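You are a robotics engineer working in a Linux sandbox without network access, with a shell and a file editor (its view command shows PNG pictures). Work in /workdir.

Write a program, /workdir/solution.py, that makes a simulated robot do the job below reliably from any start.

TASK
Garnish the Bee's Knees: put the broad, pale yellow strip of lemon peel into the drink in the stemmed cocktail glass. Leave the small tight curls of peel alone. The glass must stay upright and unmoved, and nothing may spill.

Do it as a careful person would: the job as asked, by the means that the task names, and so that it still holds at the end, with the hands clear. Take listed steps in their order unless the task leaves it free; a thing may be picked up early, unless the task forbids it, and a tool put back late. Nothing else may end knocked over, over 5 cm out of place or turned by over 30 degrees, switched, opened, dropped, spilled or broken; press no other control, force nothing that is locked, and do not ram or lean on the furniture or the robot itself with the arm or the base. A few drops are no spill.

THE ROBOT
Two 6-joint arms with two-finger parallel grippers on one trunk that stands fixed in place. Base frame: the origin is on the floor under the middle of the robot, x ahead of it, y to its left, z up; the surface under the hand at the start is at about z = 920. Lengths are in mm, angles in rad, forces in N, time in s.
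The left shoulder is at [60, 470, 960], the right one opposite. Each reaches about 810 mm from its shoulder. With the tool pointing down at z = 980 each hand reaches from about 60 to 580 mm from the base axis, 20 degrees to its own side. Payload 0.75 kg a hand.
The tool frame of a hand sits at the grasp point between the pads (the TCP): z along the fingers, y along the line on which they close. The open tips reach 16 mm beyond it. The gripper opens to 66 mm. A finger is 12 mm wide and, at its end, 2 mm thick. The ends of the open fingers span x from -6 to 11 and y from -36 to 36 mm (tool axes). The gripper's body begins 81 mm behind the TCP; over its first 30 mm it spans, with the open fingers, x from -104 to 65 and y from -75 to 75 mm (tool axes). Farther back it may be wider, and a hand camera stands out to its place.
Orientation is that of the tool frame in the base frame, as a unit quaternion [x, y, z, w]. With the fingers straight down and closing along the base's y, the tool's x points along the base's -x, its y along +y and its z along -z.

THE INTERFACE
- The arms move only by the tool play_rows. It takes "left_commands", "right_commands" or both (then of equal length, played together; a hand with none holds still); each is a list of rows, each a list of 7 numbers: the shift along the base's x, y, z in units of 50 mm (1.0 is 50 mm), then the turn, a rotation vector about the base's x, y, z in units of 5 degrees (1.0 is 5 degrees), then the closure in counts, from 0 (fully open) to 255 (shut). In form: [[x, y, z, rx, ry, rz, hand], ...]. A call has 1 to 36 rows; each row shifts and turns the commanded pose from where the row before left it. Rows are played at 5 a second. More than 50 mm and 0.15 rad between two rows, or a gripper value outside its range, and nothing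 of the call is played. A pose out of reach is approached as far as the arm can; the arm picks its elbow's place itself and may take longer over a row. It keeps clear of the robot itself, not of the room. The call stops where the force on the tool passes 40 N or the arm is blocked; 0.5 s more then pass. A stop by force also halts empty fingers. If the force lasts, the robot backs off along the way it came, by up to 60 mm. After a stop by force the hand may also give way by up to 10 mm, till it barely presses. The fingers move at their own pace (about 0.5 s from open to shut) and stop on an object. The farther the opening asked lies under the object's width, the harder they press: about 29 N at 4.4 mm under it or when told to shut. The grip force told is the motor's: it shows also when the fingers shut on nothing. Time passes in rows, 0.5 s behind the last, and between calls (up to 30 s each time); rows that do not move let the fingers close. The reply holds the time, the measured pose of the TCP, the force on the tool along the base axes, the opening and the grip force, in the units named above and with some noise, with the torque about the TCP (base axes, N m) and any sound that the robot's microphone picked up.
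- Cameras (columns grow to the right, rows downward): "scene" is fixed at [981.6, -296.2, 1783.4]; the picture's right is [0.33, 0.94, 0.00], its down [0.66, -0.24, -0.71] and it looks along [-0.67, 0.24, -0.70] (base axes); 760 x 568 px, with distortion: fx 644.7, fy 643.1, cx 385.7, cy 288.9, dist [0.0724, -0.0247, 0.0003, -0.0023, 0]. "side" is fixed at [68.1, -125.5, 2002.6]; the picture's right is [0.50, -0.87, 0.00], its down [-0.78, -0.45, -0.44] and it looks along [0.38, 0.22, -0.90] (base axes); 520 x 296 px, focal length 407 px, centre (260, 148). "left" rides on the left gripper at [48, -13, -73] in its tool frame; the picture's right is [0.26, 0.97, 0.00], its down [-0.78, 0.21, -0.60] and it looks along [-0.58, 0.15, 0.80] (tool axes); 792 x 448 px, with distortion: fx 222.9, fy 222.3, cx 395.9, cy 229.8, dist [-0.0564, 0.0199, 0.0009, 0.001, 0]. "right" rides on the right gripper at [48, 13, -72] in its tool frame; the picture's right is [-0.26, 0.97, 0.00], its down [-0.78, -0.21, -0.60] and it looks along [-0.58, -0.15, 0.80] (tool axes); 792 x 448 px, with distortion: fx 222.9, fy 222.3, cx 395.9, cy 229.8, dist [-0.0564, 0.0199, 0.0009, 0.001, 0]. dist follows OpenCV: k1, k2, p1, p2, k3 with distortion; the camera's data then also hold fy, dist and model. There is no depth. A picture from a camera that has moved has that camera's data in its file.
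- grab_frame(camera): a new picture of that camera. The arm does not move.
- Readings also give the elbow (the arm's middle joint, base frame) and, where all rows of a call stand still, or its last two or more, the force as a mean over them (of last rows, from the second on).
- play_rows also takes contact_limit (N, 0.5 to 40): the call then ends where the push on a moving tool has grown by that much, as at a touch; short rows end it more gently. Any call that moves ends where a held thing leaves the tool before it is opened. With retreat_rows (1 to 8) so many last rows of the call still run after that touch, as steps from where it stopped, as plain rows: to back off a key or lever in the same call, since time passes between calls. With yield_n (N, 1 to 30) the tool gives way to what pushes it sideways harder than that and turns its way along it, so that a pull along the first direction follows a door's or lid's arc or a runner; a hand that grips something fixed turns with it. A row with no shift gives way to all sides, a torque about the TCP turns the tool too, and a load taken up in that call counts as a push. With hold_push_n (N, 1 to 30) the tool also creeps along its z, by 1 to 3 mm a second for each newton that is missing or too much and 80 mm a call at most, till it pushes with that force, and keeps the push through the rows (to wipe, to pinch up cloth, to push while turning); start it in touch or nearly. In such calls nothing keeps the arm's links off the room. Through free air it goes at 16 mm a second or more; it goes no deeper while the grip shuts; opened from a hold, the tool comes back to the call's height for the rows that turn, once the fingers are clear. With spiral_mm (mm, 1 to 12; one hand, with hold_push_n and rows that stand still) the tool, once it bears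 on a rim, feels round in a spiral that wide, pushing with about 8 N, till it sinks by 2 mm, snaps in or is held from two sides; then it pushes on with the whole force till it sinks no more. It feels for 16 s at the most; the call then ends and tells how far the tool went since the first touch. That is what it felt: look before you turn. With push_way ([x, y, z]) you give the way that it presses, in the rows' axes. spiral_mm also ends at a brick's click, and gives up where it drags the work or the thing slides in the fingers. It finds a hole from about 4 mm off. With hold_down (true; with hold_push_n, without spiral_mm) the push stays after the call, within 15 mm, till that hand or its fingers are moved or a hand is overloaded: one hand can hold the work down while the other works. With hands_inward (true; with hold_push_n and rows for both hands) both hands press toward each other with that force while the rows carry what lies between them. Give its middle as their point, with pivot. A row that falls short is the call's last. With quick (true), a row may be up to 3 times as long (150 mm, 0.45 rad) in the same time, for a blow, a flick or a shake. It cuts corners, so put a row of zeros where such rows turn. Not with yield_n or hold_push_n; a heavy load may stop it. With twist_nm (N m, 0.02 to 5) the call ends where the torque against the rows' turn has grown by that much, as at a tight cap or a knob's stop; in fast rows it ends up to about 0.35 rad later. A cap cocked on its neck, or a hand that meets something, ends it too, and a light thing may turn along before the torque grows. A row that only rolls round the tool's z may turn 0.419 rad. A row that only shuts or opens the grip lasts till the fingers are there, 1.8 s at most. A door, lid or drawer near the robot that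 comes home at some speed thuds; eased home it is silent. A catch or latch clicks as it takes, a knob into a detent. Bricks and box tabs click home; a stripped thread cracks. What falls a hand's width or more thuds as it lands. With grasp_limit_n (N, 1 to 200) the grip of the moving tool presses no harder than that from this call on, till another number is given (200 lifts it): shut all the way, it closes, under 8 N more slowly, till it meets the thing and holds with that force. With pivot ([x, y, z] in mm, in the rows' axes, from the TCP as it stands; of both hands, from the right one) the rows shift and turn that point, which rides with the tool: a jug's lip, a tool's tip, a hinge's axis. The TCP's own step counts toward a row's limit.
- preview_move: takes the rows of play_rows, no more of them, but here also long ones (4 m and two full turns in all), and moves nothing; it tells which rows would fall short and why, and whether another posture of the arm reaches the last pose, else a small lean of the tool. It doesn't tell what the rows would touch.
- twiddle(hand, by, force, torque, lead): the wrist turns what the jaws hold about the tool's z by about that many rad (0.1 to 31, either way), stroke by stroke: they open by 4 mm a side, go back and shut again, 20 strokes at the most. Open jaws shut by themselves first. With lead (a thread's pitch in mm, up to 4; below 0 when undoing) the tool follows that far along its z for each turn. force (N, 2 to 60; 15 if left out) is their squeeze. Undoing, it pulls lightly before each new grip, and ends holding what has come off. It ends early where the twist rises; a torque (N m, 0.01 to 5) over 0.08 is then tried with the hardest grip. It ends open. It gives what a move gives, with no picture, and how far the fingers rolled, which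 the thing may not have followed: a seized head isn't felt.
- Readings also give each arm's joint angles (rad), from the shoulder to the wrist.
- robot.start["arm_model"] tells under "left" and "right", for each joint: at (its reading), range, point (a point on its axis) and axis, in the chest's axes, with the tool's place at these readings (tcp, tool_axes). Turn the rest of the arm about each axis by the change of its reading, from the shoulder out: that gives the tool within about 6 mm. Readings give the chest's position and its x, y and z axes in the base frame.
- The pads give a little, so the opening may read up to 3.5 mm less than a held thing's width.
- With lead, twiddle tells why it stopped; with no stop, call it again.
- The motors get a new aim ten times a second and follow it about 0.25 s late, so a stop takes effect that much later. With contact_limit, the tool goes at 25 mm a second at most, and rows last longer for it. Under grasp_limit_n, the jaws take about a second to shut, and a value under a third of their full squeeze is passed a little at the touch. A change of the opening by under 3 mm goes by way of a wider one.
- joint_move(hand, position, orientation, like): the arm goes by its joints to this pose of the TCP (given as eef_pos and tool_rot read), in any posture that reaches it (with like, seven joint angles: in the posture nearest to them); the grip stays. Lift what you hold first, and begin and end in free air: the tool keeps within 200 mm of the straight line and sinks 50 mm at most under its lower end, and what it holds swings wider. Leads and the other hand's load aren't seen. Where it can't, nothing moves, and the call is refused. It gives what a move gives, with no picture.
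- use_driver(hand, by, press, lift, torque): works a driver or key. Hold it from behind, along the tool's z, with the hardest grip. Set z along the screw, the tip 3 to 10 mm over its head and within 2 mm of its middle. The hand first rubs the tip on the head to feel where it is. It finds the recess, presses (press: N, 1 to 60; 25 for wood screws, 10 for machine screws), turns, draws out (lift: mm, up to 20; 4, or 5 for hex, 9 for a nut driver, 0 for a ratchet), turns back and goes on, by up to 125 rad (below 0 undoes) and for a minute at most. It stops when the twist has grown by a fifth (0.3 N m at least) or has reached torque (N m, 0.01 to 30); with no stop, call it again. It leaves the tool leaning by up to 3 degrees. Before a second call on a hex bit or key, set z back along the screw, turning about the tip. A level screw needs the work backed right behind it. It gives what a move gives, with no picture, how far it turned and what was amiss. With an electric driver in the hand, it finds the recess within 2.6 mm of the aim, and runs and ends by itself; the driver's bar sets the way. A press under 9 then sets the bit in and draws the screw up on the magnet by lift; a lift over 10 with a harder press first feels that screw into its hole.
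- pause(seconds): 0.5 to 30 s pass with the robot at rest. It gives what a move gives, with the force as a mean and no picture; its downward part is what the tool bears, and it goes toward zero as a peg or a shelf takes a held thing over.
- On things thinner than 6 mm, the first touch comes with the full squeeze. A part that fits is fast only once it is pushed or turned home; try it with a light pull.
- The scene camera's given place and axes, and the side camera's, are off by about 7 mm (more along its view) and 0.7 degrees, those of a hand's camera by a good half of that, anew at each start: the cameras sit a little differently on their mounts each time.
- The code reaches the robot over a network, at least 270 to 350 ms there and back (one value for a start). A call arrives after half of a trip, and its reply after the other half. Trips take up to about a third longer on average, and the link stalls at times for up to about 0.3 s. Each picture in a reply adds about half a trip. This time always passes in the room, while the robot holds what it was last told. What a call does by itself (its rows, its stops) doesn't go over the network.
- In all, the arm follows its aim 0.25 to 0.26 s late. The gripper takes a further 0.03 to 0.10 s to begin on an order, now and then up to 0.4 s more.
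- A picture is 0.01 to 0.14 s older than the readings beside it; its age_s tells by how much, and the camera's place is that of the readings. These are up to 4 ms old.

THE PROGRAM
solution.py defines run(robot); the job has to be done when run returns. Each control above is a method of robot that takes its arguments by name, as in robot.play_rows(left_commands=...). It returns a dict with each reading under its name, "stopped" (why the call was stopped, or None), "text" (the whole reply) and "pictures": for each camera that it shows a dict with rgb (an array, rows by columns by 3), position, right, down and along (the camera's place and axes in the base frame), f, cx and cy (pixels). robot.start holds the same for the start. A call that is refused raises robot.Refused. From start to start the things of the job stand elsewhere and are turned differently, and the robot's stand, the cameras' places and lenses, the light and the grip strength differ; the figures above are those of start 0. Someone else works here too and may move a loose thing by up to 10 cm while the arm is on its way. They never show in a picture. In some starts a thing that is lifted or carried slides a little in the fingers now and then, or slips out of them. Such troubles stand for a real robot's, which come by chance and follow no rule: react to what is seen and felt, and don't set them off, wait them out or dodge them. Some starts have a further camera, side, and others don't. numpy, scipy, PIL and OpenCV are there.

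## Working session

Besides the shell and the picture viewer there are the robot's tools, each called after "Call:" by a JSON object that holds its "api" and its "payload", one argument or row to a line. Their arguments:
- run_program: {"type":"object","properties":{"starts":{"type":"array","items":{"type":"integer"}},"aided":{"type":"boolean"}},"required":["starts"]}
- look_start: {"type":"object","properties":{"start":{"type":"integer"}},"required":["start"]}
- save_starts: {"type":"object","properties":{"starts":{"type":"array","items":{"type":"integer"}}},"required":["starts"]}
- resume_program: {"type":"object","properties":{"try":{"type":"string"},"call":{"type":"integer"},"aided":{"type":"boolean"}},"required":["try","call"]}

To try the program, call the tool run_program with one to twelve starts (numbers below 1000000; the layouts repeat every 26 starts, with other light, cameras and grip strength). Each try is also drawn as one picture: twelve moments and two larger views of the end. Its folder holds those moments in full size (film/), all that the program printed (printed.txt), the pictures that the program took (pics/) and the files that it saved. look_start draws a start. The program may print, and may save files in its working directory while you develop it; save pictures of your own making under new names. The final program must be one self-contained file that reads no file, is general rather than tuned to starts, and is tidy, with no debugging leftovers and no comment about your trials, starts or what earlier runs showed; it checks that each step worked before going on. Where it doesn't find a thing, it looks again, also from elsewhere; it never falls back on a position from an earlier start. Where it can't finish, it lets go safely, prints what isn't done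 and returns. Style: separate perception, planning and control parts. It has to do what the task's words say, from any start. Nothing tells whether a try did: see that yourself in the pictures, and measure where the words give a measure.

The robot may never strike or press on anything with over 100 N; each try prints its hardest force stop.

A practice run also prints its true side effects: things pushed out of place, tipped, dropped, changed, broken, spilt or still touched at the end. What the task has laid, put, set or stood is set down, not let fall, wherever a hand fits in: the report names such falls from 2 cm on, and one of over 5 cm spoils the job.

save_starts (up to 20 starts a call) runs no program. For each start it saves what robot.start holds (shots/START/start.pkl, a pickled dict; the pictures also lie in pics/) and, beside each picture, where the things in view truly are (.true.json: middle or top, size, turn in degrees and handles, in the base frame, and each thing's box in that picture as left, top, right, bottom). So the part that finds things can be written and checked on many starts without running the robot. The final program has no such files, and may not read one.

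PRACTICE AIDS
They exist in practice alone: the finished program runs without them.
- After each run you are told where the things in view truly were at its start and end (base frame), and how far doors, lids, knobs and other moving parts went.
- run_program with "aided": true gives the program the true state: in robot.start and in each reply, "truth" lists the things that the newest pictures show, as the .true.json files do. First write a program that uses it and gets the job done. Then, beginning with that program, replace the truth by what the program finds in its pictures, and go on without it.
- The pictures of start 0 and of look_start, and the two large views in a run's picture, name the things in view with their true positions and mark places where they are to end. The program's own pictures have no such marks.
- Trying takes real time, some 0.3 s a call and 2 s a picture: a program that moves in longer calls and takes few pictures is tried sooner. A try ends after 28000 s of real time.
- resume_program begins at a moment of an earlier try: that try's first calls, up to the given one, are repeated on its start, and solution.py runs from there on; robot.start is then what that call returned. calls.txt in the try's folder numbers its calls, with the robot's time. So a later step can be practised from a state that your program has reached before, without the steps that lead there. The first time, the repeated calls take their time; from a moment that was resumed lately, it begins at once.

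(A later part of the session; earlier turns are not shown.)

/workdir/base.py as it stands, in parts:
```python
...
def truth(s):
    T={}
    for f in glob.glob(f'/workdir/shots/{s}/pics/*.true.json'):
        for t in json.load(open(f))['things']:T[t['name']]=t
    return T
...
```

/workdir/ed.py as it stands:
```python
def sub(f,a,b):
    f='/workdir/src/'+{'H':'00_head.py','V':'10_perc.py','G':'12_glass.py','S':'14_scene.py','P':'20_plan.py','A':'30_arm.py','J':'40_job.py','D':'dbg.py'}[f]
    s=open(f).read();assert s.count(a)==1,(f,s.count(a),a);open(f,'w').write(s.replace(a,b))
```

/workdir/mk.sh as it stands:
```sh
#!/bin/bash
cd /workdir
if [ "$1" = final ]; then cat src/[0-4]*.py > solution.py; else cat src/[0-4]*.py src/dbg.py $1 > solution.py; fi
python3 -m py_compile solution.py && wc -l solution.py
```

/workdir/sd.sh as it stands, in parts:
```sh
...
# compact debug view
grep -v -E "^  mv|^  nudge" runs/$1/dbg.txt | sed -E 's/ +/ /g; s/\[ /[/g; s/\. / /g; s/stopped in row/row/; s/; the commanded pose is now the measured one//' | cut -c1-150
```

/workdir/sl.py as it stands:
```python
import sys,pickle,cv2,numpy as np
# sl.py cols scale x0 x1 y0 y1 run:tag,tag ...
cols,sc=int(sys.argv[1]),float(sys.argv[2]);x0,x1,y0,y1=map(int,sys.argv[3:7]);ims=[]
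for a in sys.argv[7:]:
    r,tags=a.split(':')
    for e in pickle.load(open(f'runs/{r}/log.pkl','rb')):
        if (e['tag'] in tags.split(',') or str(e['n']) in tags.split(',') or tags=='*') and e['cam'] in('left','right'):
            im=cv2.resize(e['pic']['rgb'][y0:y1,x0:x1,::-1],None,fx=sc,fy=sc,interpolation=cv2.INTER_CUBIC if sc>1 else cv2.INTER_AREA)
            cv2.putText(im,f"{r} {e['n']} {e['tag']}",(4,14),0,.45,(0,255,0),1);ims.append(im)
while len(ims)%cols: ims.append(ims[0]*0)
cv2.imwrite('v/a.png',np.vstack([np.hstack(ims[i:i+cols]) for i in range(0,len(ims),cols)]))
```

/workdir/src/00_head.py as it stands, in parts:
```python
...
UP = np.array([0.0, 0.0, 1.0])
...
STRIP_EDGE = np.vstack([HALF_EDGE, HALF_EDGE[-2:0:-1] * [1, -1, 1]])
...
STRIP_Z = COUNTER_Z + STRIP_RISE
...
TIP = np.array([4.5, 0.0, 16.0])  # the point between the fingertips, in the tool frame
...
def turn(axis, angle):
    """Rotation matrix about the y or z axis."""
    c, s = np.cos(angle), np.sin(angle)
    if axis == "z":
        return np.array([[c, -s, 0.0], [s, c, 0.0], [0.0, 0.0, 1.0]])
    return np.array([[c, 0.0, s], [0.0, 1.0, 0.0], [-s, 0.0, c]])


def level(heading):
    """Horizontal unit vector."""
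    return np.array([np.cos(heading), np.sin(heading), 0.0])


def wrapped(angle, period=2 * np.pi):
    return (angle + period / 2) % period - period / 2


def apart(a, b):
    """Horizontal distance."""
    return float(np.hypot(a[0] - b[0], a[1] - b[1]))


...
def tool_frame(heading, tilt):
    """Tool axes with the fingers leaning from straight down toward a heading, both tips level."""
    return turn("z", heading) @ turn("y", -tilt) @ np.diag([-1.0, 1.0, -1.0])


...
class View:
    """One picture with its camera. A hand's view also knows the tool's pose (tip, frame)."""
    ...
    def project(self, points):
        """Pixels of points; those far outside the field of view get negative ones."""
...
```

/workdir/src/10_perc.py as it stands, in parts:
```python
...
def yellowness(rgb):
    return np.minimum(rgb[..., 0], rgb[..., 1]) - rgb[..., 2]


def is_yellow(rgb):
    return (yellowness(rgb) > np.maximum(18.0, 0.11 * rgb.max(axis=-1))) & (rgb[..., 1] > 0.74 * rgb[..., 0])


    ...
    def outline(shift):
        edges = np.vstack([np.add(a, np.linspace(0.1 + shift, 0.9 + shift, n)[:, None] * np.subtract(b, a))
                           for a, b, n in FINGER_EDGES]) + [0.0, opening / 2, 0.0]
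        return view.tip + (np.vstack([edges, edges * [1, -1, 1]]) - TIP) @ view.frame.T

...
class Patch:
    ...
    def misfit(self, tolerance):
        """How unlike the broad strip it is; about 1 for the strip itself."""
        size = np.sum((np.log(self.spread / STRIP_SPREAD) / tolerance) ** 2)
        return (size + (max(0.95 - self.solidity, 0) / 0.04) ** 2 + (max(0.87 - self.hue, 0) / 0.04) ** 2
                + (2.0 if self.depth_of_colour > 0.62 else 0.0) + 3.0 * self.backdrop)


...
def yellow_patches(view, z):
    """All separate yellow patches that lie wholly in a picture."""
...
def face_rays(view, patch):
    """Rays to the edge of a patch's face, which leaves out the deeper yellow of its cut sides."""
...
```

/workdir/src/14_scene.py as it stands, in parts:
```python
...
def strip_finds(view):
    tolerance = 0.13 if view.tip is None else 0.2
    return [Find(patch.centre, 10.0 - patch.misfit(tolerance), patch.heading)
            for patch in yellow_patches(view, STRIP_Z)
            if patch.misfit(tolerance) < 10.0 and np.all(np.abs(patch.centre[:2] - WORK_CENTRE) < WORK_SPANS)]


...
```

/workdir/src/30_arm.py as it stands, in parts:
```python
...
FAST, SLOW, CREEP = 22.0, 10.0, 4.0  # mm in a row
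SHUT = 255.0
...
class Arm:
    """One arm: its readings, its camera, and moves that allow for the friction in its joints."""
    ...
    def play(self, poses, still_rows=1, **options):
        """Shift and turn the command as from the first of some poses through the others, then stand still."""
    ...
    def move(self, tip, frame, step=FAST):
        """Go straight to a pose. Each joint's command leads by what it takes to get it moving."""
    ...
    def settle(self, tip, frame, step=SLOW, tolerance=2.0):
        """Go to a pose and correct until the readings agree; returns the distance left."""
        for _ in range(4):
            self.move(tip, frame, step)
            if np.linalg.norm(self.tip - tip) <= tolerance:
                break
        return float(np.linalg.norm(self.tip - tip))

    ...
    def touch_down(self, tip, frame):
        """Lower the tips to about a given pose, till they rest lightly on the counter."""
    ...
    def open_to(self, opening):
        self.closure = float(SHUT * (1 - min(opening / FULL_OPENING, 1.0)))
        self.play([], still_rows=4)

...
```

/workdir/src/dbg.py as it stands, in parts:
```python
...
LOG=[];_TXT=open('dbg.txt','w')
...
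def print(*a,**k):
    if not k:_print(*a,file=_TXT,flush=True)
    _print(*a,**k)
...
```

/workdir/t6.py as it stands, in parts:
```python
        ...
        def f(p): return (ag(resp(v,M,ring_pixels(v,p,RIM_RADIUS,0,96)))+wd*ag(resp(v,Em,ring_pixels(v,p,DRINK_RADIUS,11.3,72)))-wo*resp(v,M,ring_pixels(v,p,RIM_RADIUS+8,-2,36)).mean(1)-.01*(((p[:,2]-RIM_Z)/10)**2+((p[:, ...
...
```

Call:
{"api": "run_program", "payload": {
  "starts": [0,1,4,5,7],
  "aided": true
}}

```text
start 0: the program ran to its end; ended at 202 s after 96 calls; force stops 0; side effects: none; picture: runs/020_start0/film.png
truly, at the start (base frame, mm): broad lemon twist middle [439.0, 142.0, 924.0], turned -101.0 degrees; cocktail glass middle [528.0, 13.0, 979.0], turned -171.0 degrees; lemon wedge middle [373.0, -498.0, 940.0]; lemon half middle [455.0, -455.0, 951.0], turned -90.0 degrees; cutting board middle [430.0, -500.0, 926.0], turned -90.0 degrees; lemon half middle [465.0, -540.0, 951.0], turned -50.0 degrees; cocktail strainer middle [425.0, 630.0, 925.0], turned 110.0 degrees; lemon twist middle [316.0, -264.0, 932.0], turned -79.0 degrees; lemon twist middle [348.0, -267.0, 932.0], turned -90.0 degrees; lemon twist middle [332.0, -252.0, 932.0], turned -89.0 degrees; garnish dish middle [347.0, -260.0, 929.0], turned -90.0 degrees; jigger middle [565.0, 485.0, 978.0], turned -90.0 degrees; lemon middle [557.0, -294.0, 953.0]; lemon middle [534.0, -245.0, 951.0]; lemon dish middle [542.0, -270.0, 939.0], turned -90.0 degrees; coaster middle [360.0, -780.0, 923.0], turned -85.0 degrees
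truly, at the end (base frame, mm): cocktail glass middle [528.0, 13.0, 979.0], turned -171.0 degrees; lemon wedge middle [373.0, -498.0, 940.0]; lemon half middle [455.0, -455.0, 951.0], turned -90.0 degrees; cutting board middle [430.0, -500.0, 926.0], turned -90.0 degrees; lemon half middle [465.0, -540.0, 951.0], turned -50.0 degrees; cocktail strainer middle [425.0, 630.0, 925.0], turned 110.0 degrees; lemon twist middle [316.0, -264.0, 932.0], turned -79.0 degrees; lemon twist middle [348.0, -267.0, 932.0], turned -90.0 degrees; lemon twist middle [332.0, -252.0, 932.0], turned -89.0 degrees; garnish dish middle [347.0, -260.0, 929.0], turned -90.0 degrees; jigger middle [565.0, 485.0, 978.0], turned -90.0 degrees; lemon middle [557.0, -294.0, 953.0]; lemon middle [534.0, -245.0, 951.0]; lemon dish middle [542.0, -270.0, 939.0], turned -90.0 degrees; coaster middle [360.0, -780.0, 923.0], turned -85.0 degrees; shaker lid middle [705.0, 465.0, 1097.0], turned -90.0 degrees
truly, parts that move: honey syrup bottle stopper turns from 0 (shut) to 180 (open) degrees: -63.8 at the start, -63.8 to -63.8 on the way, -63.8 at the end; honey syrup bottle bail turns from 0 (shut) to 170 (open) degrees: 160.2 at the start, 160.2 to 160.2 on the way, 160.2 at the end; honey syrup bottle lever turns from 0 (shut) to 135 (open) degrees: 25 at the start, 25 to 25 on the way, 25 at the end; lemon juice bottle lever turns from 0 (shut) to 135 (open) degrees: 24.3 at the start, 24.3 to 24.3 on the way, 24.3 at the end; lemon juice bottle bail turns from 0 (shut) to 170 (open) degrees: 168.1 at the start, 168.1 to 168.1 on the way, 168.1 at the end; lemon juice bottle stopper turns from 0 (shut) to 180 (open) degrees: -157.3 at the start, -157.3 to -157.3 on the way, -157.3 at the end
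Looking again, as the left arm stopped (stopped in row 4 (left hand): the held thing left the tool; the commanded pose is now the measured one).
Looking again, as the strip is no longer in the fingers.
Looking again, as the strip isn't in the drink.
Looking again, as the left arm stopped (stopped in row 11 (left hand): the held thing left the tool; the commanded pose is now the measured one).
Looking again, as the strip is no longer in the fingers.
Done: the strip of peel is in the drink.

start 1: the program ran to its end; ended at 97 s after 55 calls; force stops 0; side effects: none; picture: runs/020_start1/film.png
truly, at the start (base frame, mm): broad lemon twist middle [471.0, 139.0, 924.0], turned -79.0 degrees; cocktail glass middle [518.0, -14.0, 979.0], turned -170.0 degrees; lemon wedge middle [423.0, -498.0, 940.0]; cutting board middle [480.0, -500.0, 926.0], turned -90.0 degrees; lemon half middle [505.0, -455.0, 951.0], turned -90.0 degrees; lemon half middle [515.0, -540.0, 951.0], turned -50.0 degrees; cocktail strainer middle [475.0, 630.0, 925.0], turned 110.0 degrees; jigger middle [615.0, 485.0, 978.0], turned -90.0 degrees; lemon twist middle [394.0, -152.0, 932.0], turned -79.0 degrees; coaster middle [410.0, -780.0, 923.0], turned -85.0 degrees; lemon twist middle [426.0, -155.0, 932.0], turned -90.0 degrees; lemon twist middle [410.0, -140.0, 932.0], turned -89.0 degrees; garnish dish middle [425.0, -148.0, 929.0], turned -90.0 degrees; small funnel middle [615.0, -710.0, 964.0], turned -90.0 degrees
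truly, at the end (base frame, mm): broad lemon twist middle [522.0, -18.0, 997.0], turned -49.0 degrees; cocktail glass middle [518.0, -14.0, 979.0], turned -170.0 degrees; lemon wedge middle [423.0, -498.0, 940.0]; cutting board middle [480.0, -500.0, 926.0], turned -90.0 degrees; lemon half middle [505.0, -455.0, 951.0], turned -90.0 degrees; lemon half middle [515.0, -540.0, 951.0], turned -50.0 degrees; cocktail strainer middle [475.0, 630.0, 925.0], turned 110.0 degrees; jigger middle [615.0, 485.0, 978.0], turned -90.0 degrees; lemon twist middle [394.0, -152.0, 932.0], turned -79.0 degrees; coaster middle [410.0, -780.0, 923.0], turned -85.0 degrees; lemon twist middle [426.0, -155.0, 932.0], turned -90.0 degrees; lemon twist middle [410.0, -140.0, 932.0], turned -89.0 degrees; garnish dish middle [425.0, -148.0, 929.0], turned -90.0 degrees; small funnel middle [615.0, -710.0, 964.0], turned -90.0 degrees
truly, parts that move: lemon juice bottle lever turns from 0 (shut) to 135 (open) degrees: 24.3 at the start, 24.3 to 24.3 on the way, 24.3 at the end; lemon juice bottle bail turns from 0 (shut) to 170 (open) degrees: 168.1 at the start, 168.1 to 168.1 on the way, 168.1 at the end; honey syrup bottle stopper turns from 0 (shut) to 180 (open) degrees: -63.8 at the start, -63.8 to -63.8 on the way, -63.8 at the end; honey syrup bottle bail turns from 0 (shut) to 170 (open) degrees: 160.2 at the start, 160.2 to 160.2 on the way, 160.2 at the end; honey syrup bottle lever turns from 0 (shut) to 135 (open) degrees: 25 at the start, 25 to 25 on the way, 25 at the end; lemon juice bottle stopper turns from 0 (shut) to 180 (open) degrees: -157.3 at the start, -157.3 to -157.3 on the way, -157.3 at the end
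Done: the strip of peel is in the drink.

start 4: the program ran to its end; ended at 98 s after 55 calls; force stops 0; side effects: none; picture: runs/020_start4/film.png
truly, at the start (base frame, mm): broad lemon twist middle [588.0, -2.0, 924.0], turned -158.0 degrees; cocktail glass middle [624.0, -233.0, 979.0], turned -107.0 degrees; cocktail strainer middle [425.0, 380.0, 925.0], turned 110.0 degrees; bar spoon middle [410.0, 680.0, 924.0], turned -93.0 degrees; lemon twist middle [535.0, -514.0, 932.0], turned -79.0 degrees; lemon twist middle [551.0, -502.0, 932.0], turned -89.0 degrees; lemon twist middle [567.0, -517.0, 932.0], turned -90.0 degrees; lemon half middle [455.0, -705.0, 951.0], turned -90.0 degrees; garnish dish middle [566.0, -510.0, 929.0], turned -90.0 degrees; lemon wedge middle [373.0, -748.0, 940.0]; ice tongs middle [548.0, 606.0, 929.0], turned -86.0 degrees; cutting board middle [430.0, -750.0, 926.0], turned -90.0 degrees; ice cube middle [641.0, 431.0, 962.0], turned 139.0 degrees; jigger middle [565.0, 235.0, 978.0], turned -90.0 degrees; ice cube middle [660.0, 416.0, 976.0], turned 50.0 degrees; ice cube middle [666.0, 384.0, 984.0], turned 5.0 degrees
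truly, at the end (base frame, mm): broad lemon twist middle [621.0, -235.0, 997.0], turned -158.0 degrees; cocktail glass middle [624.0, -233.0, 979.0], turned -107.0 degrees; cocktail strainer middle [425.0, 380.0, 925.0], turned 110.0 degrees; bar spoon middle [410.0, 680.0, 924.0], turned -93.0 degrees; lemon twist middle [535.0, -514.0, 932.0], turned -79.0 degrees; lemon twist middle [551.0, -502.0, 932.0], turned -89.0 degrees; lemon twist middle [567.0, -517.0, 932.0], turned -90.0 degrees; garnish dish middle [566.0, -510.0, 929.0], turned -90.0 degrees; lemon half middle [455.0, -705.0, 951.0], turned -90.0 degrees; lemon wedge middle [373.0, -748.0, 940.0]; ice tongs middle [548.0, 606.0, 929.0], turned -86.0 degrees; cutting board middle [430.0, -750.0, 926.0], turned -90.0 degrees; ice cube middle [641.0, 431.0, 962.0], turned 139.0 degrees; jigger middle [565.0, 235.0, 978.0], turned -90.0 degrees; ice cube middle [660.0, 416.0, 976.0], turned 50.0 degrees; ice cube middle [666.0, 384.0, 984.0], turned 5.0 degrees
truly, parts that move: honey syrup bottle lever turns from 0 (shut) to 135 (open) degrees: 25 at the start, 25 to 25 on the way, 25 at the end; honey syrup bottle bail turns from 0 (shut) to 170 (open) degrees: 160.2 at the start, 160.2 to 160.2 on the way, 160.2 at the end; honey syrup bottle stopper turns from 0 (shut) to 180 (open) degrees: -63.8 at the start, -63.8 to -63.8 on the way, -63.8 at the end; lemon juice bottle stopper turns from 0 (shut) to 180 (open) degrees: -157.3 at the start, -157.3 to -157.3 on the way, -157.3 at the end; lemon juice bottle bail turns from 0 (shut) to 170 (open) degrees: 168.1 at the start, 168.1 to 168.1 on the way, 168.1 at the end; lemon juice bottle lever turns from 0 (shut) to 135 (open) degrees: 24.3 at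 the start, 24.3 to 24.3 on the way, 24.3 at the end
Done: the strip of peel is in the drink.

start 5: the program ran to its end; ended at 97 s after 56 calls; force stops 0; side effects: none; picture: runs/020_start5/film.png
truly, at the start (base frame, mm): broad lemon twist middle [356.0, 64.0, 924.0], turned 136.0 degrees; cocktail glass middle [490.0, 160.0, 979.0], turned -63.0 degrees; lemon wedge middle [373.0, -448.0, 940.0]; cutting board middle [430.0, -450.0, 926.0], turned -90.0 degrees; lemon half middle [465.0, -490.0, 951.0], turned -50.0 degrees; lemon half middle [455.0, -405.0, 951.0], turned -90.0 degrees; cocktail strainer middle [425.0, 680.0, 925.0], turned 110.0 degrees; jigger middle [565.0, 535.0, 978.0], turned -90.0 degrees; lemon twist middle [312.0, -217.0, 932.0], turned -90.0 degrees; lemon twist middle [280.0, -214.0, 932.0], turned -79.0 degrees; garnish dish middle [311.0, -210.0, 929.0], turned -90.0 degrees; lemon twist middle [296.0, -202.0, 932.0], turned -89.0 degrees; coaster middle [360.0, -730.0, 923.0], turned -85.0 degrees; lemon middle [521.0, -244.0, 953.0]; small funnel middle [565.0, -660.0, 964.0], turned -90.0 degrees; lemon dish middle [506.0, -220.0, 939.0], turned -90.0 degrees
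truly, at the end (base frame, mm): cocktail glass middle [490.0, 160.0, 979.0], turned -63.0 degrees; lemon wedge middle [373.0, -448.0, 940.0]; cutting board middle [430.0, -450.0, 926.0], turned -90.0 degrees; lemon half middle [465.0, -490.0, 951.0], turned -50.0 degrees; lemon half middle [455.0, -405.0, 951.0], turned -90.0 degrees; cocktail strainer middle [425.0, 680.0, 925.0], turned 110.0 degrees; jigger middle [565.0, 535.0, 978.0], turned -90.0 degrees; lemon twist middle [312.0, -217.0, 932.0], turned -90.0 degrees; lemon twist middle [280.0, -214.0, 932.0], turned -79.0 degrees; garnish dish middle [311.0, -210.0, 929.0], turned -90.0 degrees; lemon twist middle [296.0, -202.0, 932.0], turned -89.0 degrees; coaster middle [360.0, -730.0, 923.0], turned -85.0 degrees; lemon middle [521.0, -244.0, 953.0]; small funnel middle [565.0, -660.0, 964.0], turned -90.0 degrees; lemon dish middle [506.0, -220.0, 939.0], turned -90.0 degrees; lemon middle [498.0, -195.0, 951.0]
truly, parts that move: honey syrup bottle stopper turns from 0 (shut) to 180 (open) degrees: -63.8 at the start, -63.8 to -63.8 on the way, -63.8 at the end; honey syrup bottle lever turns from 0 (shut) to 135 (open) degrees: 25 at the start, 25 to 25 on the way, 25 at the end; honey syrup bottle bail turns from 0 (shut) to 170 (open) degrees: 160.2 at the start, 160.2 to 160.2 on the way, 160.2 at the end; lemon juice bottle lever turns from 0 (shut) to 135 (open) degrees: 24.3 at the start, 24.3 to 24.3 on the way, 24.3 at the end; lemon juice bottle bail turns from 0 (shut) to 170 (open) degrees: 168.1 at the start, 168.1 to 168.1 on the way, 168.1 at the end; lemon juice bottle stopper turns from 0 (shut) to 180 (open) degrees: -157.3 at the start, -157.3 to -157.3 on the way, -157.3 at the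 end
Done: the strip of peel is in the drink.

start 7: the program ran to its end; ended at 184 s after 93 calls; force stops 0; side effects: none; picture: runs/020_start7/film.png
truly, at the start (base frame, mm): broad lemon twist middle [415.0, 199.0, 924.0], turned 31.0 degrees; cocktail glass middle [498.0, 91.0, 979.0], turned 134.0 degrees; lemon wedge middle [423.0, -448.0, 940.0]; cutting board middle [480.0, -450.0, 926.0], turned -90.0 degrees; lemon half middle [515.0, -490.0, 951.0], turned -50.0 degrees; lemon half middle [505.0, -405.0, 951.0], turned -90.0 degrees; coaster middle [410.0, -730.0, 923.0], turned -85.0 degrees; small funnel middle [615.0, -660.0, 964.0], turned -90.0 degrees; gin bottle cap middle [720.0, 195.0, 1218.0], turned -120.0 degrees; lemon twist middle [394.0, -108.0, 932.0], turned -79.0 degrees; lemon twist middle [426.0, -111.0, 932.0], turned -90.0 degrees
truly, at the end (base frame, mm): broad lemon twist middle [493.0, 240.0, 924.0], turned 78.0 degrees; cocktail glass middle [498.0, 91.0, 979.0], turned 134.0 degrees; lemon wedge middle [423.0, -448.0, 940.0]; cutting board middle [480.0, -450.0, 926.0], turned -90.0 degrees; lemon half middle [515.0, -490.0, 951.0], turned -50.0 degrees; lemon half middle [505.0, -405.0, 951.0], turned -90.0 degrees; cocktail strainer middle [475.0, 680.0, 925.0], turned 110.0 degrees; coaster middle [410.0, -730.0, 923.0], turned -85.0 degrees; jigger middle [615.0, 535.0, 978.0], turned -90.0 degrees; small funnel middle [615.0, -660.0, 964.0], turned -90.0 degrees; lemon twist middle [394.0, -108.0, 932.0], turned -79.0 degrees; lemon twist middle [426.0, -111.0, 932.0], turned -90.0 degrees
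truly, parts that move: honey syrup bottle stopper turns from 0 (shut) to 180 (open) degrees: -63.8 at the start, -63.8 to -63.8 on the way, -63.8 at the end; honey syrup bottle bail turns from 0 (shut) to 170 (open) degrees: 160.2 at the start, 160.2 to 160.2 on the way, 160.2 at the end; honey syrup bottle lever turns from 0 (shut) to 135 (open) degrees: 25 at the start, 25 to 25 on the way, 25 at the end; lemon juice bottle lever turns from 0 (shut) to 135 (open) degrees: 24.3 at the start, 24.3 to 24.3 on the way, 24.3 at the end; lemon juice bottle bail turns from 0 (shut) to 170 (open) degrees: 168.1 at the start, 168.1 to 168.1 on the way, 168.1 at the end; lemon juice bottle stopper turns from 0 (shut) to 180 (open) degrees: -157.3 at the start, -157.3 to -157.3 on the way, -157.3 at the end
Looking again, as the left arm stopped (stopped in row 6 (left hand): the held thing left the tool; the commanded pose is now the measured one).
Looking again, as the left arm stopped (stopped in row 1 (left hand): the held thing left the tool; the commanded pose is now the measured one).
Looking again, as the strip is no longer in the fingers.
Looking again, as the strip isn't in the drink.
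Looking again, as the left arm stopped (stopped in row 5 (left hand): the held thing left the tool; the commanded pose is now the measured one).
Looking again, as the strip is no longer in the fingers.
Looking again, as the strip isn't in the drink.
Not done: the strip of peel was not seen to end in the drink.
```

```bash
cd /workdir && for s in 0 7; do echo == $s; grep -v -E "^ see|^ rim|nudge" runs/020_start$s/dbg.txt | sed -E 's/ +/ /g; s/err \[[^]]*\]//; s/; the commanded pose is now the measured one//' | grep -v "w 6[56]\|w 4[23]\|w 59\|w 60" | cut -c1-130; done; for s in 1 4 5; do echo == $s; grep -E "held|DOWN|shut|PICK" runs/020_start$s/dbg.txt| sed -E 's/ +/ /g'; done
```

```text
== 0
PICK [445.7 151. 924. ] 17.3 [ 534.8 20. 1038. ] 1.02 left -100.2 20.0 21.5 1.0
 touch 22  F [-6.5 5.2 1.8]
 DOWN [ 0. -0.2 -0.3] tip [-3.3 -0.5 2.6] roll 1.0 h 258 0.06
 shut 25 20.9
 mv 27 l [439 148 944]  F 9 st 502 w 21.4
 TRUE 28 twist [438.0, 140.0, 924.0]
 !! 28 ['stopped in row 4 (left hand): the held thing left the tool']
Looking again, as the left arm stopped (stopped in row 4 (left hand): the held thing left the tool).
 held 30 [405.1 143.1] 0.0
Looking again, as the strip is no longer in the fingers.
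 SERVE tilt 45.0 base drink
 drink 1.0
 drink 1.0
Looking again, as the strip isn't in the drink.
PICK [445. 148.7 924. ] 17.0 [ 534.8 20. 1038. ] 1.02 left -95.6 20.0 21.5 0.8
 touch 69  F [-10.9 6. 1.6]
 DOWN [-0.1 -0.6 0.1] tip [-3.4 -1. 3. ] roll -0.2 h 264 0.07
 shut 72 20.9
 mv 74 l [439 146 943]  F 8 st 498 w 21.4
 mv 75 l [438 146 968]  F 8 st 507 w 21.4
 mv 76 l [ 442 175 1005]  F 7 st 514 w 21.4
 mv 77 l [ 446 220 1088]  F 18 st 545 w 21.4
 held 79 [401. 188.] 21.4
 TRUE 80 twist [524.0, 4.0, 998.0]
 !! 80 ['stopped in row 11 (left hand): the held thing left the tool']
Looking again, as the left arm stopped (stopped in row 11 (left hand): the held thing left the tool).
 held 82 [421. 114.3] 0.0
Looking again, as the strip is no longer in the fingers.
 SERVE tilt 45.0 base drink
 drink 2534.0
 drink 2534.0
Done: the strip of peel is in the drink.
== 7
PICK [421.6 199.9 924. ] 18.1 [ 504.6 90.9 1038. ] 0.87 left 31.2 35.0 21.5 0.7
 touch 22  F [-3.2 5.3 3. ]
 DOWN [-0.1 0.3 -1. ] tip [-4.1 0.2 0.7] roll -0.1 h 31 0.07
 shut 25 20.7
 mv 27 l [416 202 940]  F 8 st 445 w 21.4
 mv 28 l [416 202 964]  F 8 st 454 w 21.4
 mv 29 l [400 177 991]  F 16 st 476 w 21.4
 TRUE 30 twist [472.0, 155.0, 924.0]
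 !! 30 ['heard: thud', 'stopped in row 6 (left hand): the held thing left the tool']
Looking again, as the left arm stopped (stopped in row 6 (left hand): the held thing left the tool).
 !! 31 ['stopped in row 1 (left hand): the held thing left the tool']
Looking again, as the left arm stopped (stopped in row 1 (left hand): the held thing left the tool).
 held 33 None 0.0
Looking again, as the strip is no longer in the fingers.
 SERVE tilt 32.5 base drink
 drink 1.0
 drink 1.0
Looking again, as the strip isn't in the drink.
PICK [476.5 158.2 924. ] 9.7 [ 504.7 90.8 1038. ] 0.89 left -101.9 45.0 21.5 5.0
 touch 68  F [-0.2 2.8 5.6]
 DOWN [ 0.3 -1.6 -1.8] tip [-3.8 -1.3 -0.8] roll -0.1 h 68 0.06
 TRUE 71 twist [476.0, 155.0, 924.0]
 shut 71 20.9
 mv 73 l [473 152 944]  F 8 st 496 w 21.4
 mv 74 l [474 151 968]  F 8 st 503 w 21.4
 mv 75 l [486 210 985]  F 7 st 504 w 21.4
 TRUE 76 twist [493.0, 240.0, 924.0]
 !! 76 ['stopped in row 5 (left hand): the held thing left the tool']
Looking again, as the left arm stopped (stopped in row 5 (left hand): the held thing left the tool).
 held 78 [460.8 235.7] 0.0
Looking again, as the strip is no longer in the fingers.
 SERVE tilt 32.5 base drink
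 drink 0.0
 drink 0.0
Looking again, as the strip isn't in the drink.
Not done: the strip of peel was not seen to end in the drink.
== 1
PICK [460.4 139.2 924. ] 18.5 [ 509.9 -14.4 1038. ] 0.82 left -78.8 20.0 21.5 0.9
 DOWN [ 0.3 0.1 -0.4] tip [-4.7 -0. 2.5] roll 0.0 h -78 0.07
 shut 25 21.0
 held 32 [395.9 197.2] 21.4
 held 35 [396.3 196.4] 21.4
 held 38 [397.4 191.4] 21.4
 held 41 [397.6 191.5] 21.4
 held 43 [389.4 179.2] 21.4
 held 46 [389.6 185.4] 21.4
== 4
PICK [593.9 -5.3 924. ] 18.6 [ 628.2 -236.7 1038. ] 0.81 right 24.5 45.0 21.5 5.3
 DOWN [0.9 0.4 0.1] tip [-4. -1.1 1. ] roll -0.2 h 201 0.09
 shut 25 21.0
 held 32 [408.4 188.5] 21.4
 held 35 [407.1 197.4] 21.4
 held 38 [407.3 197.4] 21.4
 held 41 [407.1 197.5] 21.4
 held 43 [407.1 197.6] 21.4
 held 46 [407.2 197.5] 21.4
== 5
PICK [353.5 70.6 924. ] 17.6 [ 488.2 166.8 1038. ] 0.86 left -42.9 20.0 21.5 0.0
 DOWN [ 0.2 -0. -0.2] tip [-5.9 0.4 2.7] roll -0.2 h 136 0.15
 shut 25 21.1
 held 32 [403.8 197.2] 21.4
 held 35 [403.6 196.2] 21.4
 held 38 [403.6 196.7] 21.4
 held 41 [403.6 196.7] 21.4
 held 43 [403.6 196.7] 21.4
 held 46 [403.5 196.8] 21.4
```

```bash
cd /workdir && cat > t16.py <<'E'
from base import *
def fit_tool(e,tilt,frame=None,seat=None):
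    v=View(e['pic']);
    # work in the camera's own frame, mapped to the nominal tool frame
    side=e['cam'];sg=-1 if side=='left' else 1
    ax=np.array([[-.26*sg,.97,0],[-.78,-.21*sg,-.6],[-.58,-.15*sg,.8]]);u,_,w=np.linalg.svd(ax);ax=u@w
    F=tool_frame(0,tilt);tip=np.array([0,0,921.]);v.axes=ax@F.T;v.origin=tip+F@(np.array([48,13*sg,-72.5])+seat-TIP);v.tip=tip;v.frame=F
    P=[p for p in yellow_patches(v,STRIP_Z) if len(p.outline)>200];tp=v.project(tip[None])[0]
    p=min(P,key=lambda p:np.linalg.norm(p.outline.mean(0)-tp));rays=face_rays(v,p);px=v.project(v.origin+rays*100)
    def res(q,up):
        R=turn('z',q[3])@Rotation.from_rotvec([q[4],q[5],0]).as_matrix();c=v.project(q[:3]+(STRIP_EDGE*[1,1,up])@R.T)
        s=np.roll(c,-1,0)-c;o=px[:,None]-c;sh=np.clip((o*s).sum(2)/(s*s).sum(1),0,1);return np.linalg.norm(o-sh[...,None]*s,axis=2).min(1)
    best=min((least_squares(res,[0,0,924,h,0,a],args=(1,),loss='soft_l1',f_scale=.5,x_scale=[1,1,1,.05,.05,.05]) for h in(0.01,np.pi) for a in(-.2,0,.2)),key=lambda f:f.cost)
    q=best.x;R=turn('z',q[3])@Rotation.from_rotvec([q[4],q[5],0]).as_matrix();n=R[:,2]
    return (q[:3]-tip).round(1),'yaw',np.degrees(wrapped(q[3],np.pi)).round(1),'pitch,roll',np.degrees(n[:2]).round(1),round(float(np.mean(best.fun)),2)
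if __name__=='__main__':
  seat=pickle.load(open('runs/014_start6/log.pkl','rb'))[3]['seat']
  for r,ns,t in(('019_start6',(2,34,36,44),35),('014_start6',(24,31),35),('020_start1',(24,32,35,38,41,43,46),20),('020_start0',(71,79),20),('020_start5',(24,32,46),20)):
    L=pickle.load(open(f'runs/{r}/log.pkl','rb'))
    for e in L:
        if e['n'] in ns and e['cam'] in('left','right'): print(r,e['n'],*fit_tool(e,np.radians(t),seat=e.get('seat',seat)))
E
python3 t16.py; python3 sl.py 4 2 320 480 130 240 020_start1:24,32,38,46 020_start0:24,71,79 020_start7:24
```

```text
Traceback (most recent call last):
  File "/workdir/t16.py", line 17, in <module>
    seat=pickle.load(open('runs/014_start6/log.pkl','rb'))[3]['seat']
         ~~~~~~~~~~~~~~~~~~~~~~~~~~~~~~~~~~~~~~~~~~~~~~~~~~~~^^^^^^^^
KeyError: 'seat'
```

View /workdir/v/a.png

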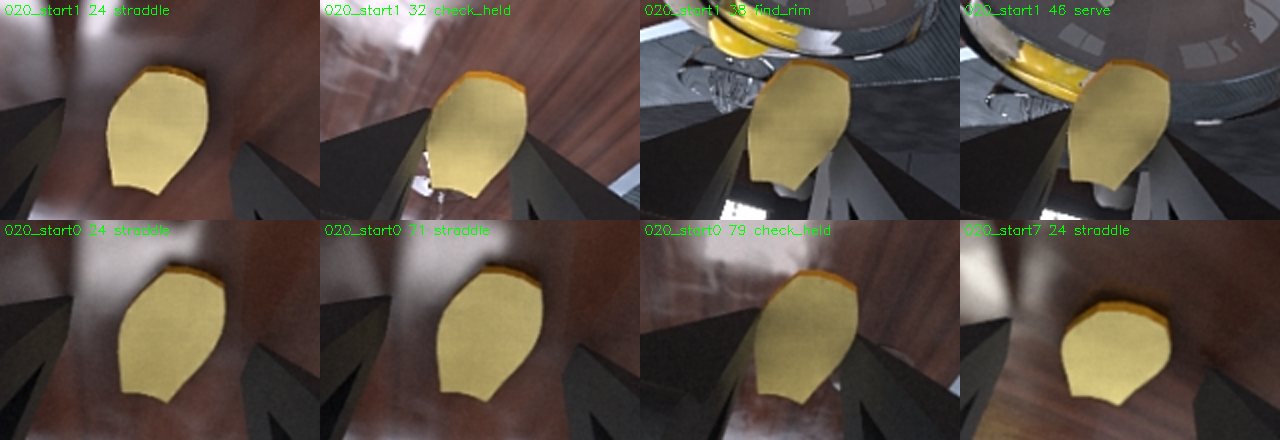

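```bash
cd /workdir && sed -i "s/\[3\]\['seat'\]/[2]['seat']/" t16.py && python3 t16.py; python3 - <<'E'
from base import *
T=truth(7)
for k in ('lemon wedge','lemon twist','lemon half','small funnel','jigger'): print(T.get(k))
E
```

```text
019_start6 2 [-0.8 -1.3  0.2] yaw -1.3 pitch,roll [-0.7  1.7] 0.13
019_start6 34 [-1.7 -1.4  0.7] yaw -1.2 pitch,roll [-0.2  0.8] 0.21
019_start6 36 [-2.3 -1.5 -1. ] yaw -0.6 pitch,roll [-4.   0.1] 0.32
019_start6 44 [-2.2 -1.5 -1.1] yaw -0.7 pitch,roll [-4.2  0. ] 0.32
014_start6 24 [-2.2 -0.3  0.7] yaw -0.9 pitch,roll [0.3 1. ] 0.11
014_start6 31 [-0.6 -1.3 -1. ] yaw -0.0 pitch,roll [-7.5 -0.9] 0.48
020_start1 24 [-3.9 -1.2  2.4] yaw 0.5 pitch,roll [-0.2 -0.3] 0.14
020_start1 32 [-0.9 -0.8  1. ] yaw -1.2 pitch,roll [-1.7 -1.2] 0.45
020_start1 35 [-2.6 -1.3  2.3] yaw -0.1 pitch,roll [-0.1 -0.8] 0.38
020_start1 38 [-3.7 -1.2  0.3] yaw -1.8 pitch,roll [-2.1  0.7] 0.29
020_start1 41 [-3.5 -1.1  0. ] yaw -2.0 pitch,roll [-2.2  0.8] 0.31
020_start1 43 [-3.5 -1.1  0.1] yaw -2.0 pitch,roll [-2.2  0.7] 0.3
020_start1 46 [-5.4 -1.7  1.8] yaw -0.7 pitch,roll [-0.5 -0.2] 0.81
020_start0 71 [-2.  -0.5  3.1] yaw -0.7 pitch,roll [0.3 0.2] 0.15
020_start0 79 [ 0.3 -0.8  1.7] yaw -1.0 pitch,roll [-1.9 -1.5] 0.34
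020_start5 24 [-5.1 -0.4  3.8] yaw 0.4 pitch,roll [1.6 2.9] 0.29
020_start5 32 [-4.4 -1.6  4.1] yaw -0.6 pitch,roll [1.1 3.4] 0.44
020_start5 46 [-4.6 -1.7  4.2] yaw -0.1 pitch,roll [1.4 2.4] 0.69
{'name': 'lemon wedge', 'centre': [423.0, -448.0, 940.0], 'corners': [[434.0, -477.0, 933.0], [423.0, -417.0, 933.0], [407.0, -415.0, 933.0], [420.0, -485.0, 933.0]], 'top_z': 957.0}
{'name': 'lemon twist', 'centre': [426.0, -111.0, 932.0], 'size': [31.0, 16.0, 16.0], 'yaw': -90.0, 'tilt': 132, 'foot_top_z': [921.0, 943.0], 'box': [108, 127, 136, 141]}
{'name': 'lemon half', 'centre': [505.0, -405.0, 951.0], 'size': [58.0, 58.0, 39.0], 'yaw': -90.0, 'tilt': 0, 'foot_top_z': [932.0, 971.0]}
{'name': 'small funnel', 'centre': [615.0, -660.0, 964.0], 'size': [94.0, 80.0, 88.0], 'yaw': -90.0, 'tilt': 0, 'foot_top_z': [920.0, 1007.0]}
None/workdir/t16.py:12: RuntimeWarning: invalid value encountered in divide
  s=np.roll(c,-1,0)-c;o=px[:,None]-c;sh=np.clip((o*s).sum(2)/(s*s).sum(1),0,1);return np.linalg.norm(o-sh[...,None]*s,axis=2).min(1)
```

```bash
cd /workdir && cat > exp10.py <<'E'

def _run(robot):
    S='right';arm=Arm(robot,S,np.eye(3))
    global D
    DD=D;D=lambda *a:DD(*a) if '!!' in a[0] else None
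    def tr():
        r=robot._r.grab_frame(camera=S);LOG.append(dict(n=robot.n,cam=S,pic=r['pictures'][S],tag='x'))
        t=[t for t in r['truth'] if t['name']=='lemon wedge'];return np.array(t[0]['centre']) if t else None
    c=np.array([421.,-448,940]);fr=tool_frame(np.radians(98),0.15)
    for rep in range(3):
      arm.open_to(60);arm.move(np.r_[c[:2],1010],fr);arm.touch_down(np.r_[c[:2],c[2]-8],fr)
      arm.closure=SHUT;arm.play([],still_rows=5,grasp_limit_n=5);DD('shut',arm.opening,tr()-arm.tip)
      try:
        for k,d in enumerate([(c[0],c[1],1010)]+[(420,-330,1060),(440,-450,1060)]*7):
            arm.move(np.array(d,float),fr);DD(k,arm.opening,tr()-arm.tip)
        break
      except Setback as e:
        DD(e);arm.play([],still_rows=4);c=tr()
        if c is None or c[2]>950: break
        yaw=0
        break
E
./mk.sh exp10.py
```

```text
1360 solution.py
```

Call:
{"api": "run_program", "payload": {
  "starts": [7],
  "aided": true
}}

```text
start 7: the program ran to its end; ended at 61 s after 36 calls; force stops 0; side effects: lemon wedge was pushed out of place; lemon wedge is still touched; picture: runs/021_start7/film.png
truly, at the start (base frame, mm): broad lemon twist middle [415.0, 199.0, 924.0], turned 31.0 degrees; cocktail glass middle [498.0, 91.0, 979.0], turned 134.0 degrees; lemon wedge middle [423.0, -448.0, 940.0]; cutting board middle [480.0, -450.0, 926.0], turned -90.0 degrees; lemon half middle [515.0, -490.0, 951.0], turned -50.0 degrees; lemon half middle [505.0, -405.0, 951.0], turned -90.0 degrees; coaster middle [410.0, -730.0, 923.0], turned -85.0 degrees; small funnel middle [615.0, -660.0, 964.0], turned -90.0 degrees; gin bottle cap middle [720.0, 195.0, 1218.0], turned -120.0 degrees; lemon twist middle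 [394.0, -108.0, 932.0], turned -79.0 degrees; lemon twist middle [426.0, -111.0, 932.0], turned -90.0 degrees
truly, at the end (base frame, mm): broad lemon twist middle [415.0, 199.0, 924.0], turned 31.0 degrees; cocktail glass middle [498.0, 91.0, 979.0], turned 134.0 degrees; lemon wedge middle [436.0, -451.0, 1067.0]; lemon half middle [504.0, -405.0, 951.0], turned -90.0 degrees; cutting board middle [478.0, -450.0, 926.0], turned -90.0 degrees; lemon half middle [514.0, -490.0, 951.0], turned -50.0 degrees; empty swing-top bottle middle [755.0, -545.0, 1014.0], turned 90.0 degrees; lemon twist middle [426.0, -111.0, 932.0], turned -90.0 degrees; lemon twist middle [394.0, -108.0, 932.0], turned -79.0 degrees; garnish dish middle [425.0, -104.0, 929.0], turned -90.0 degrees; lemon reamer middle [745.0, -269.0, 951.0], turned 90.0 degrees; lemon twist middle [410.0, -96.0, 932.0], turned -89.0 degrees; lemon middle [635.0, -138.0, 953.0]; lemon dish middle [620.0, -114.0, 939.0], turned -90.0 degrees; lemon middle [612.0, -89.0, 951.0]; gin bottle cap middle [720.0, 195.0, 1218.0], turned -120.0 degrees
truly, parts that move: empty swing-top bottle bail turns from 0 (shut) to 170 (open) degrees: -0 at the start, -0 to -0 on the way, -0 at the end; empty swing-top bottle lever turns from 0 (shut) to 135 (open) degrees: -0 at the start, -0 to -0 on the way, -0 at the end; empty swing-top bottle stopper turns from 0 (shut) to 180 (open) degrees: -0 at the start, -0 to -0 on the way, -0 at the end
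```

```bash
cd /workdir && cat runs/021_start7/dbg.txt | cut -c1-200
```

```text
shut 25.3 [-4.1 -2.2  7.4]
0 24.2 [-3.1 -2.1  7.4]
1 24.2 [-1.8 -1.3  7.5]
2 24.2 [-3.3 -1.2  6.6]
3 24.2 [-2.1 -1.9  6.9]
4 24.2 [-3.8 -2.2  7.4]
5 24.2 [-1.2 -1.1  7.2]
6 24.2 [-3.7 -1.5  6.9]
7 24.2 [-1.1 -1.4  6.5]
8 24.2 [-4.1 -1.5  7.6]
9 24.2 [-1.3 -1.4  6.5]
10 24.2 [-4.1 -1.7  6.7]
11 24.2 [-1.4 -1.7  7.1]
12 24.2 [-3.3 -1.9  7.5]
13 24.2 [-1.5 -2.1  6.3]
14 24.2 [-3.4 -1.8  7.3]
```

```bash
cd /workdir && cat > exp11.py <<'E'

SIDE='left';HD=np.radians(31.2)
def _run(robot):
    robot.start['pictures']=robot.grab_frame(camera=SIDE)['pictures'];arm=Arm(robot,SIDE,np.eye(3));arm.closure=SHUT
    global D
    DD=D;D=lambda *a:DD(*a) if '!!' in a[0] else None
    def rep(tag):
        r=robot.grab_frame(camera=SIDE);LOG.append(dict(n=robot.n,cam=SIDE,pic=r['pictures'][SIDE],tag=tag))
        t=robot.truth['twist'];DD(robot.n,tag,arm.tip,'w',arm.opening,'F',np.array(robot.last.get(SIDE+'_ft_force')),turn('z',-HD)@(t['centre']-arm.tip),t['centre'][2],t['yaw'],t['tilt'])
    fr=lambda t:tool_frame(HD,np.radians(t));A=level(HD)
    rep('begin');z0=arm.tip[2]-2.3;p=np.array([400.,290,z0])
    try:
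        arm.play([],still_rows=2,grasp_limit_n=8)
        arm.move(arm.tip+20*UP,fr(35),SLOW);arm.move(p+26*UP,fr(35),SLOW);rep('lift');arm.settle(p+26*UP,fr(-30),SLOW);rep('turn')
        for k in range(9):
            arm.move(p+(22-1.6*k)*UP+7*k*A,fr(-30),CREEP);rep('ramp')
        p=p+56*A
        arm.settle(p+26*UP,fr(15),SLOW);rep('back')
        for h in (20,16,12,8,5):
            arm.move(p+h*UP,fr(15),CREEP);rep('push')
        arm.move(p+30*UP,fr(15),SLOW);rep('up')
    except Setback as e: DD(e)
E
./mk.sh exp11.py
```

```text
1361 solution.py
```

Call:
{"api": "resume_program", "payload": {
  "try": "020_start7",
  "call": 25,
  "aided": true
}}

```text
start 7: the program ran to its end; ended at 70 s after 17 calls; force stops 0; side effects: cocktail twist is still touched; picture: runs/022_start7/film.png
truly, at the start (base frame, mm): broad lemon twist middle [415.0, 199.0, 924.0], turned 31.0 degrees; cocktail glass middle [498.0, 91.0, 979.0], turned 134.0 degrees; lemon wedge middle [423.0, -448.0, 940.0]; cutting board middle [480.0, -450.0, 926.0], turned -90.0 degrees; lemon half middle [515.0, -490.0, 951.0], turned -50.0 degrees; lemon half middle [505.0, -405.0, 951.0], turned -90.0 degrees; coaster middle [410.0, -730.0, 923.0], turned -85.0 degrees; small funnel middle [615.0, -660.0, 964.0], turned -90.0 degrees; gin bottle cap middle [720.0, 195.0, 1218.0], turned -120.0 degrees; lemon twist middle [394.0, -108.0, 932.0], turned -79.0 degrees; lemon twist middle [426.0, -111.0, 932.0], turned -90.0 degrees
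truly, at the end (base frame, mm): broad lemon twist middle [418.0, 301.0, 925.0], turned 34.0 degrees; cocktail glass middle [498.0, 91.0, 979.0], turned 134.0 degrees; lemon wedge middle [423.0, -448.0, 940.0]; jigger middle [615.0, 535.0, 978.0], turned -90.0 degrees; cutting board middle [480.0, -450.0, 926.0], turned -90.0 degrees; lemon half middle [515.0, -490.0, 951.0], turned -50.0 degrees; lemon half middle [505.0, -405.0, 951.0], turned -90.0 degrees; honey syrup bottle middle [748.0, 292.0, 1014.0], turned -103.0 degrees; gin bottle middle [720.0, 195.0, 1072.0], turned -120.0 degrees; cocktail strainer middle [475.0, 680.0, 925.0], turned 110.0 degrees; lemon juice bottle middle [780.0, 356.0, 1014.0], turned -80.0 degrees; coaster middle [410.0, -730.0, 923.0], turned -85.0 degrees; lemon twist middle [410.0, -96.0, 932.0], turned -89.0 degrees; gin bottle cap middle [720.0, 195.0, 1218.0], turned -120.0 degrees; garnish dish middle [425.0, -104.0, 929.0], turned -90.0 degrees; small funnel middle [615.0, -660.0, 964.0], turned -90.0 degrees
truly, parts that move: honey syrup bottle stopper turns from 0 (shut) to 180 (open) degrees: -63.8 at the start, -63.8 to -63.8 on the way, -63.8 at the end; honey syrup bottle bail turns from 0 (shut) to 170 (open) degrees: 160.2 at the start, 160.2 to 160.2 on the way, 160.2 at the end; honey syrup bottle lever turns from 0 (shut) to 135 (open) degrees: 25 at the start, 25 to 25 on the way, 25 at the end
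```

```bash
cd /workdir && cat runs/022_start7/dbg.txt | sed -E 's/ +/ /g' | cut -c1-200; python3 sl.py 7 1.4 325 465 120 260 '022_start7:*'
```

```text
2 begin [414.6 200.7 921.8] w 20.7 F [-1.3 0.1 5.8] [ 0.3 -2.2 2.2] 924.0 30.0 38
6 lift [401.3 288.2 947.8] w 20.7 F [ 9.7 -11.8 -0.6] [ 0.9 -1.9 2.2] 950.0 28.0 37
8 turn [399.5 290.4 946. ] w 20.7 F [-16.1 3.8 -3. ] [ 1.3 1.1 -3. ] 943.0 -145.0 102
10 ramp [400. 289.4 942.5] w 20.7 F [ 2.2 -0.1 5.5] [ 1.6 0.8 -3.5] 939.0 -145.0 103
12 ramp [405.5 292.9 940.1] w 20.7 F [-17.7 2.2 -0.5] [ 1. 0.7 -3.1] 937.0 -146.0 103
14 ramp [411.9 295.5 940.3] w 20.7 F [-17.6 2.2 1.3] [ 1.7 0.7 -3.3] 937.0 -146.0 103
16 ramp [415.5 298.6 939.9] w 20.7 F [-8. -1.9 7.4] [ 1.2 1. -2.9] 937.0 -147.0 103
 !! 17 ['stopped in row 4 (left hand): the held thing left the tool; the commanded pose is now the measured one']
the left arm stopped (stopped in row 4 (left hand): the held thing left the tool; the commanded pose is now the measured one)
```

View /workdir/v/a.png

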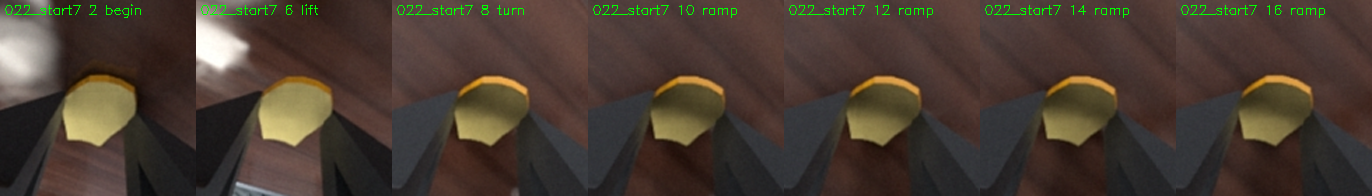

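```bash
cd /workdir && cat > t17.py <<'E'
from base import *
for s in range(13):
    P=pickle.load(open(f'shots/{s}/start.pkl','rb'))['pictures'];T=truth(s)['broad lemon twist']['centre'];o=f'{s}'
    for c in('scene','side'):
        if c not in P: continue
        F=strip_finds(View(P[c]));g=[f.merit for f in F if apart(f.place,T)<40];b=sorted([f.merit for f in F if apart(f.place,T)>=40])[::-1][:2]
        o+=f'  {c} {np.round(g,1)} other {np.round(b,1)}'
    print(o)
E
python3 t17.py > /tmp/before.txt; python3 - <<'E'
from ed import *
sub('V',"""    return (yellowness(rgb) > np.maximum(18.0, 0.11 * rgb.max(axis=-1))) & (rgb[..., 1] > 0.74 * rgb[..., 0])""",
"""    \"\"\"Pale yellow like the pith or deep orange-yellow like the zest, but not brown like wood.\"\"\"
    least = np.maximum(0.11 * rgb.max(axis=-1), 1.07 * rgb[..., 0] - 1.2 * rgb[..., 1])
    return yellowness(rgb) > np.maximum(least, 18.0)""")
sub('V',"""        return (size + (max(0.95 - self.solidity, 0) / 0.04) ** 2 + (max(0.87 - self.hue, 0) / 0.04) ** 2
                + (2.0 if self.depth_of_colour > 0.62 else 0.0) + 3.0 * self.backdrop)""",
"""        pith = (max(0.87 - self.hue, 0) / 0.04) ** 2 + (2.0 if self.depth_of_colour > 0.62 else 0.0)
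        zest = 2.5 + (max(0.3 - self.depth_of_colour, 0) / 0.04) ** 2
        return size + (max(0.95 - self.solidity, 0) / 0.04) ** 2 + min(pith, zest) + 3.0 * self.backdrop""")
E
python3 t17.py | paste /tmp/before.txt - | sed -E 's/ +/ /g'; python3 - <<'E'
import os;os.chdir('/workdir')
from base import *
L=pickle.load(open('runs/016_start6/log.pkl','rb'))
for e in L[-2:]:
    v=View(e['pic'])
    for p in yellow_patches(v,STRIP_Z):
        if apart(p.centre,[462,174])<60: print(p.centre,p.heading,p.spread,p.solidity,p.depth_of_colour,p.hue,p.backdrop,p.misfit(.13))
print(pickle.load(open('runs/020_start7/log.pkl','rb'))[-1]['truth']['twist'])
E
```

```text
0 scene [8.8] other [] side [8.4] other []	0 scene [8.8] other [] side [8.1] other []
1 scene [9.4] other [] side [9.1] other []	1 scene [9.3] other [] side [9.1] other []
2 scene [9.8] other [] side [9.7] other []	2 scene [9.8] other [] side [9.7] other []
3 scene [8.4] other [] side [7.3] other []	3 scene [8.4] other [] side [7.3] other []
4 scene [9.4] other [] side [9.3] other []	4 scene [9.4] other [] side [9.2] other []
5 scene [9.1] other [] side [8.5] other []	5 scene [9.1] other [] side [8.1] other []
6 scene [6.1] other [] side [8.4] other []	6 scene [6.1] other [] side [8.3] other []
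7 scene [8.2] other [] side [9.8] other []	7 scene [8.2] other [] side [9.8] other []
8 scene [8.2] other [] side [8.5] other []	8 scene [8.2] other [] side [8.] other []
9 scene [8.9] other [] side [9.8] other []	9 scene [8.8] other [] side [9.8] other []
10 scene [9.2] other [] side [7.2] other []	10 scene [9.1] other [] side [7.1] other []
11 scene [9.] other [] side [3.2] other []	11 scene [9.] other [] side [3.1] other []
12 scene [9.2] other [] side [9.4] other []	12 scene [9.2] other [] side [9.4] other []
[454.20115119 191.99122814 924.        ] 0.8433533943461609 [10.06139475  5.65729361] 0.9867622511038432 0.34888816 0.70357996 0.080078125 3.1628237266117156
[469.65157765 180.16302875 924.        ] 0.8210994165505727 [9.64682652 5.51187005] 0.9809717072412121 0.4239871 0.74320495 0.10204081632653061 3.0833626372971428
{'name': 'broad lemon twist', 'centre': [493.0, 240.0, 924.0], 'size': [30.0, 22.0, 27.0], 'yaw': 78.0, 'tilt': 38, 'foot_top_z': [904.0, 944.0]}
```

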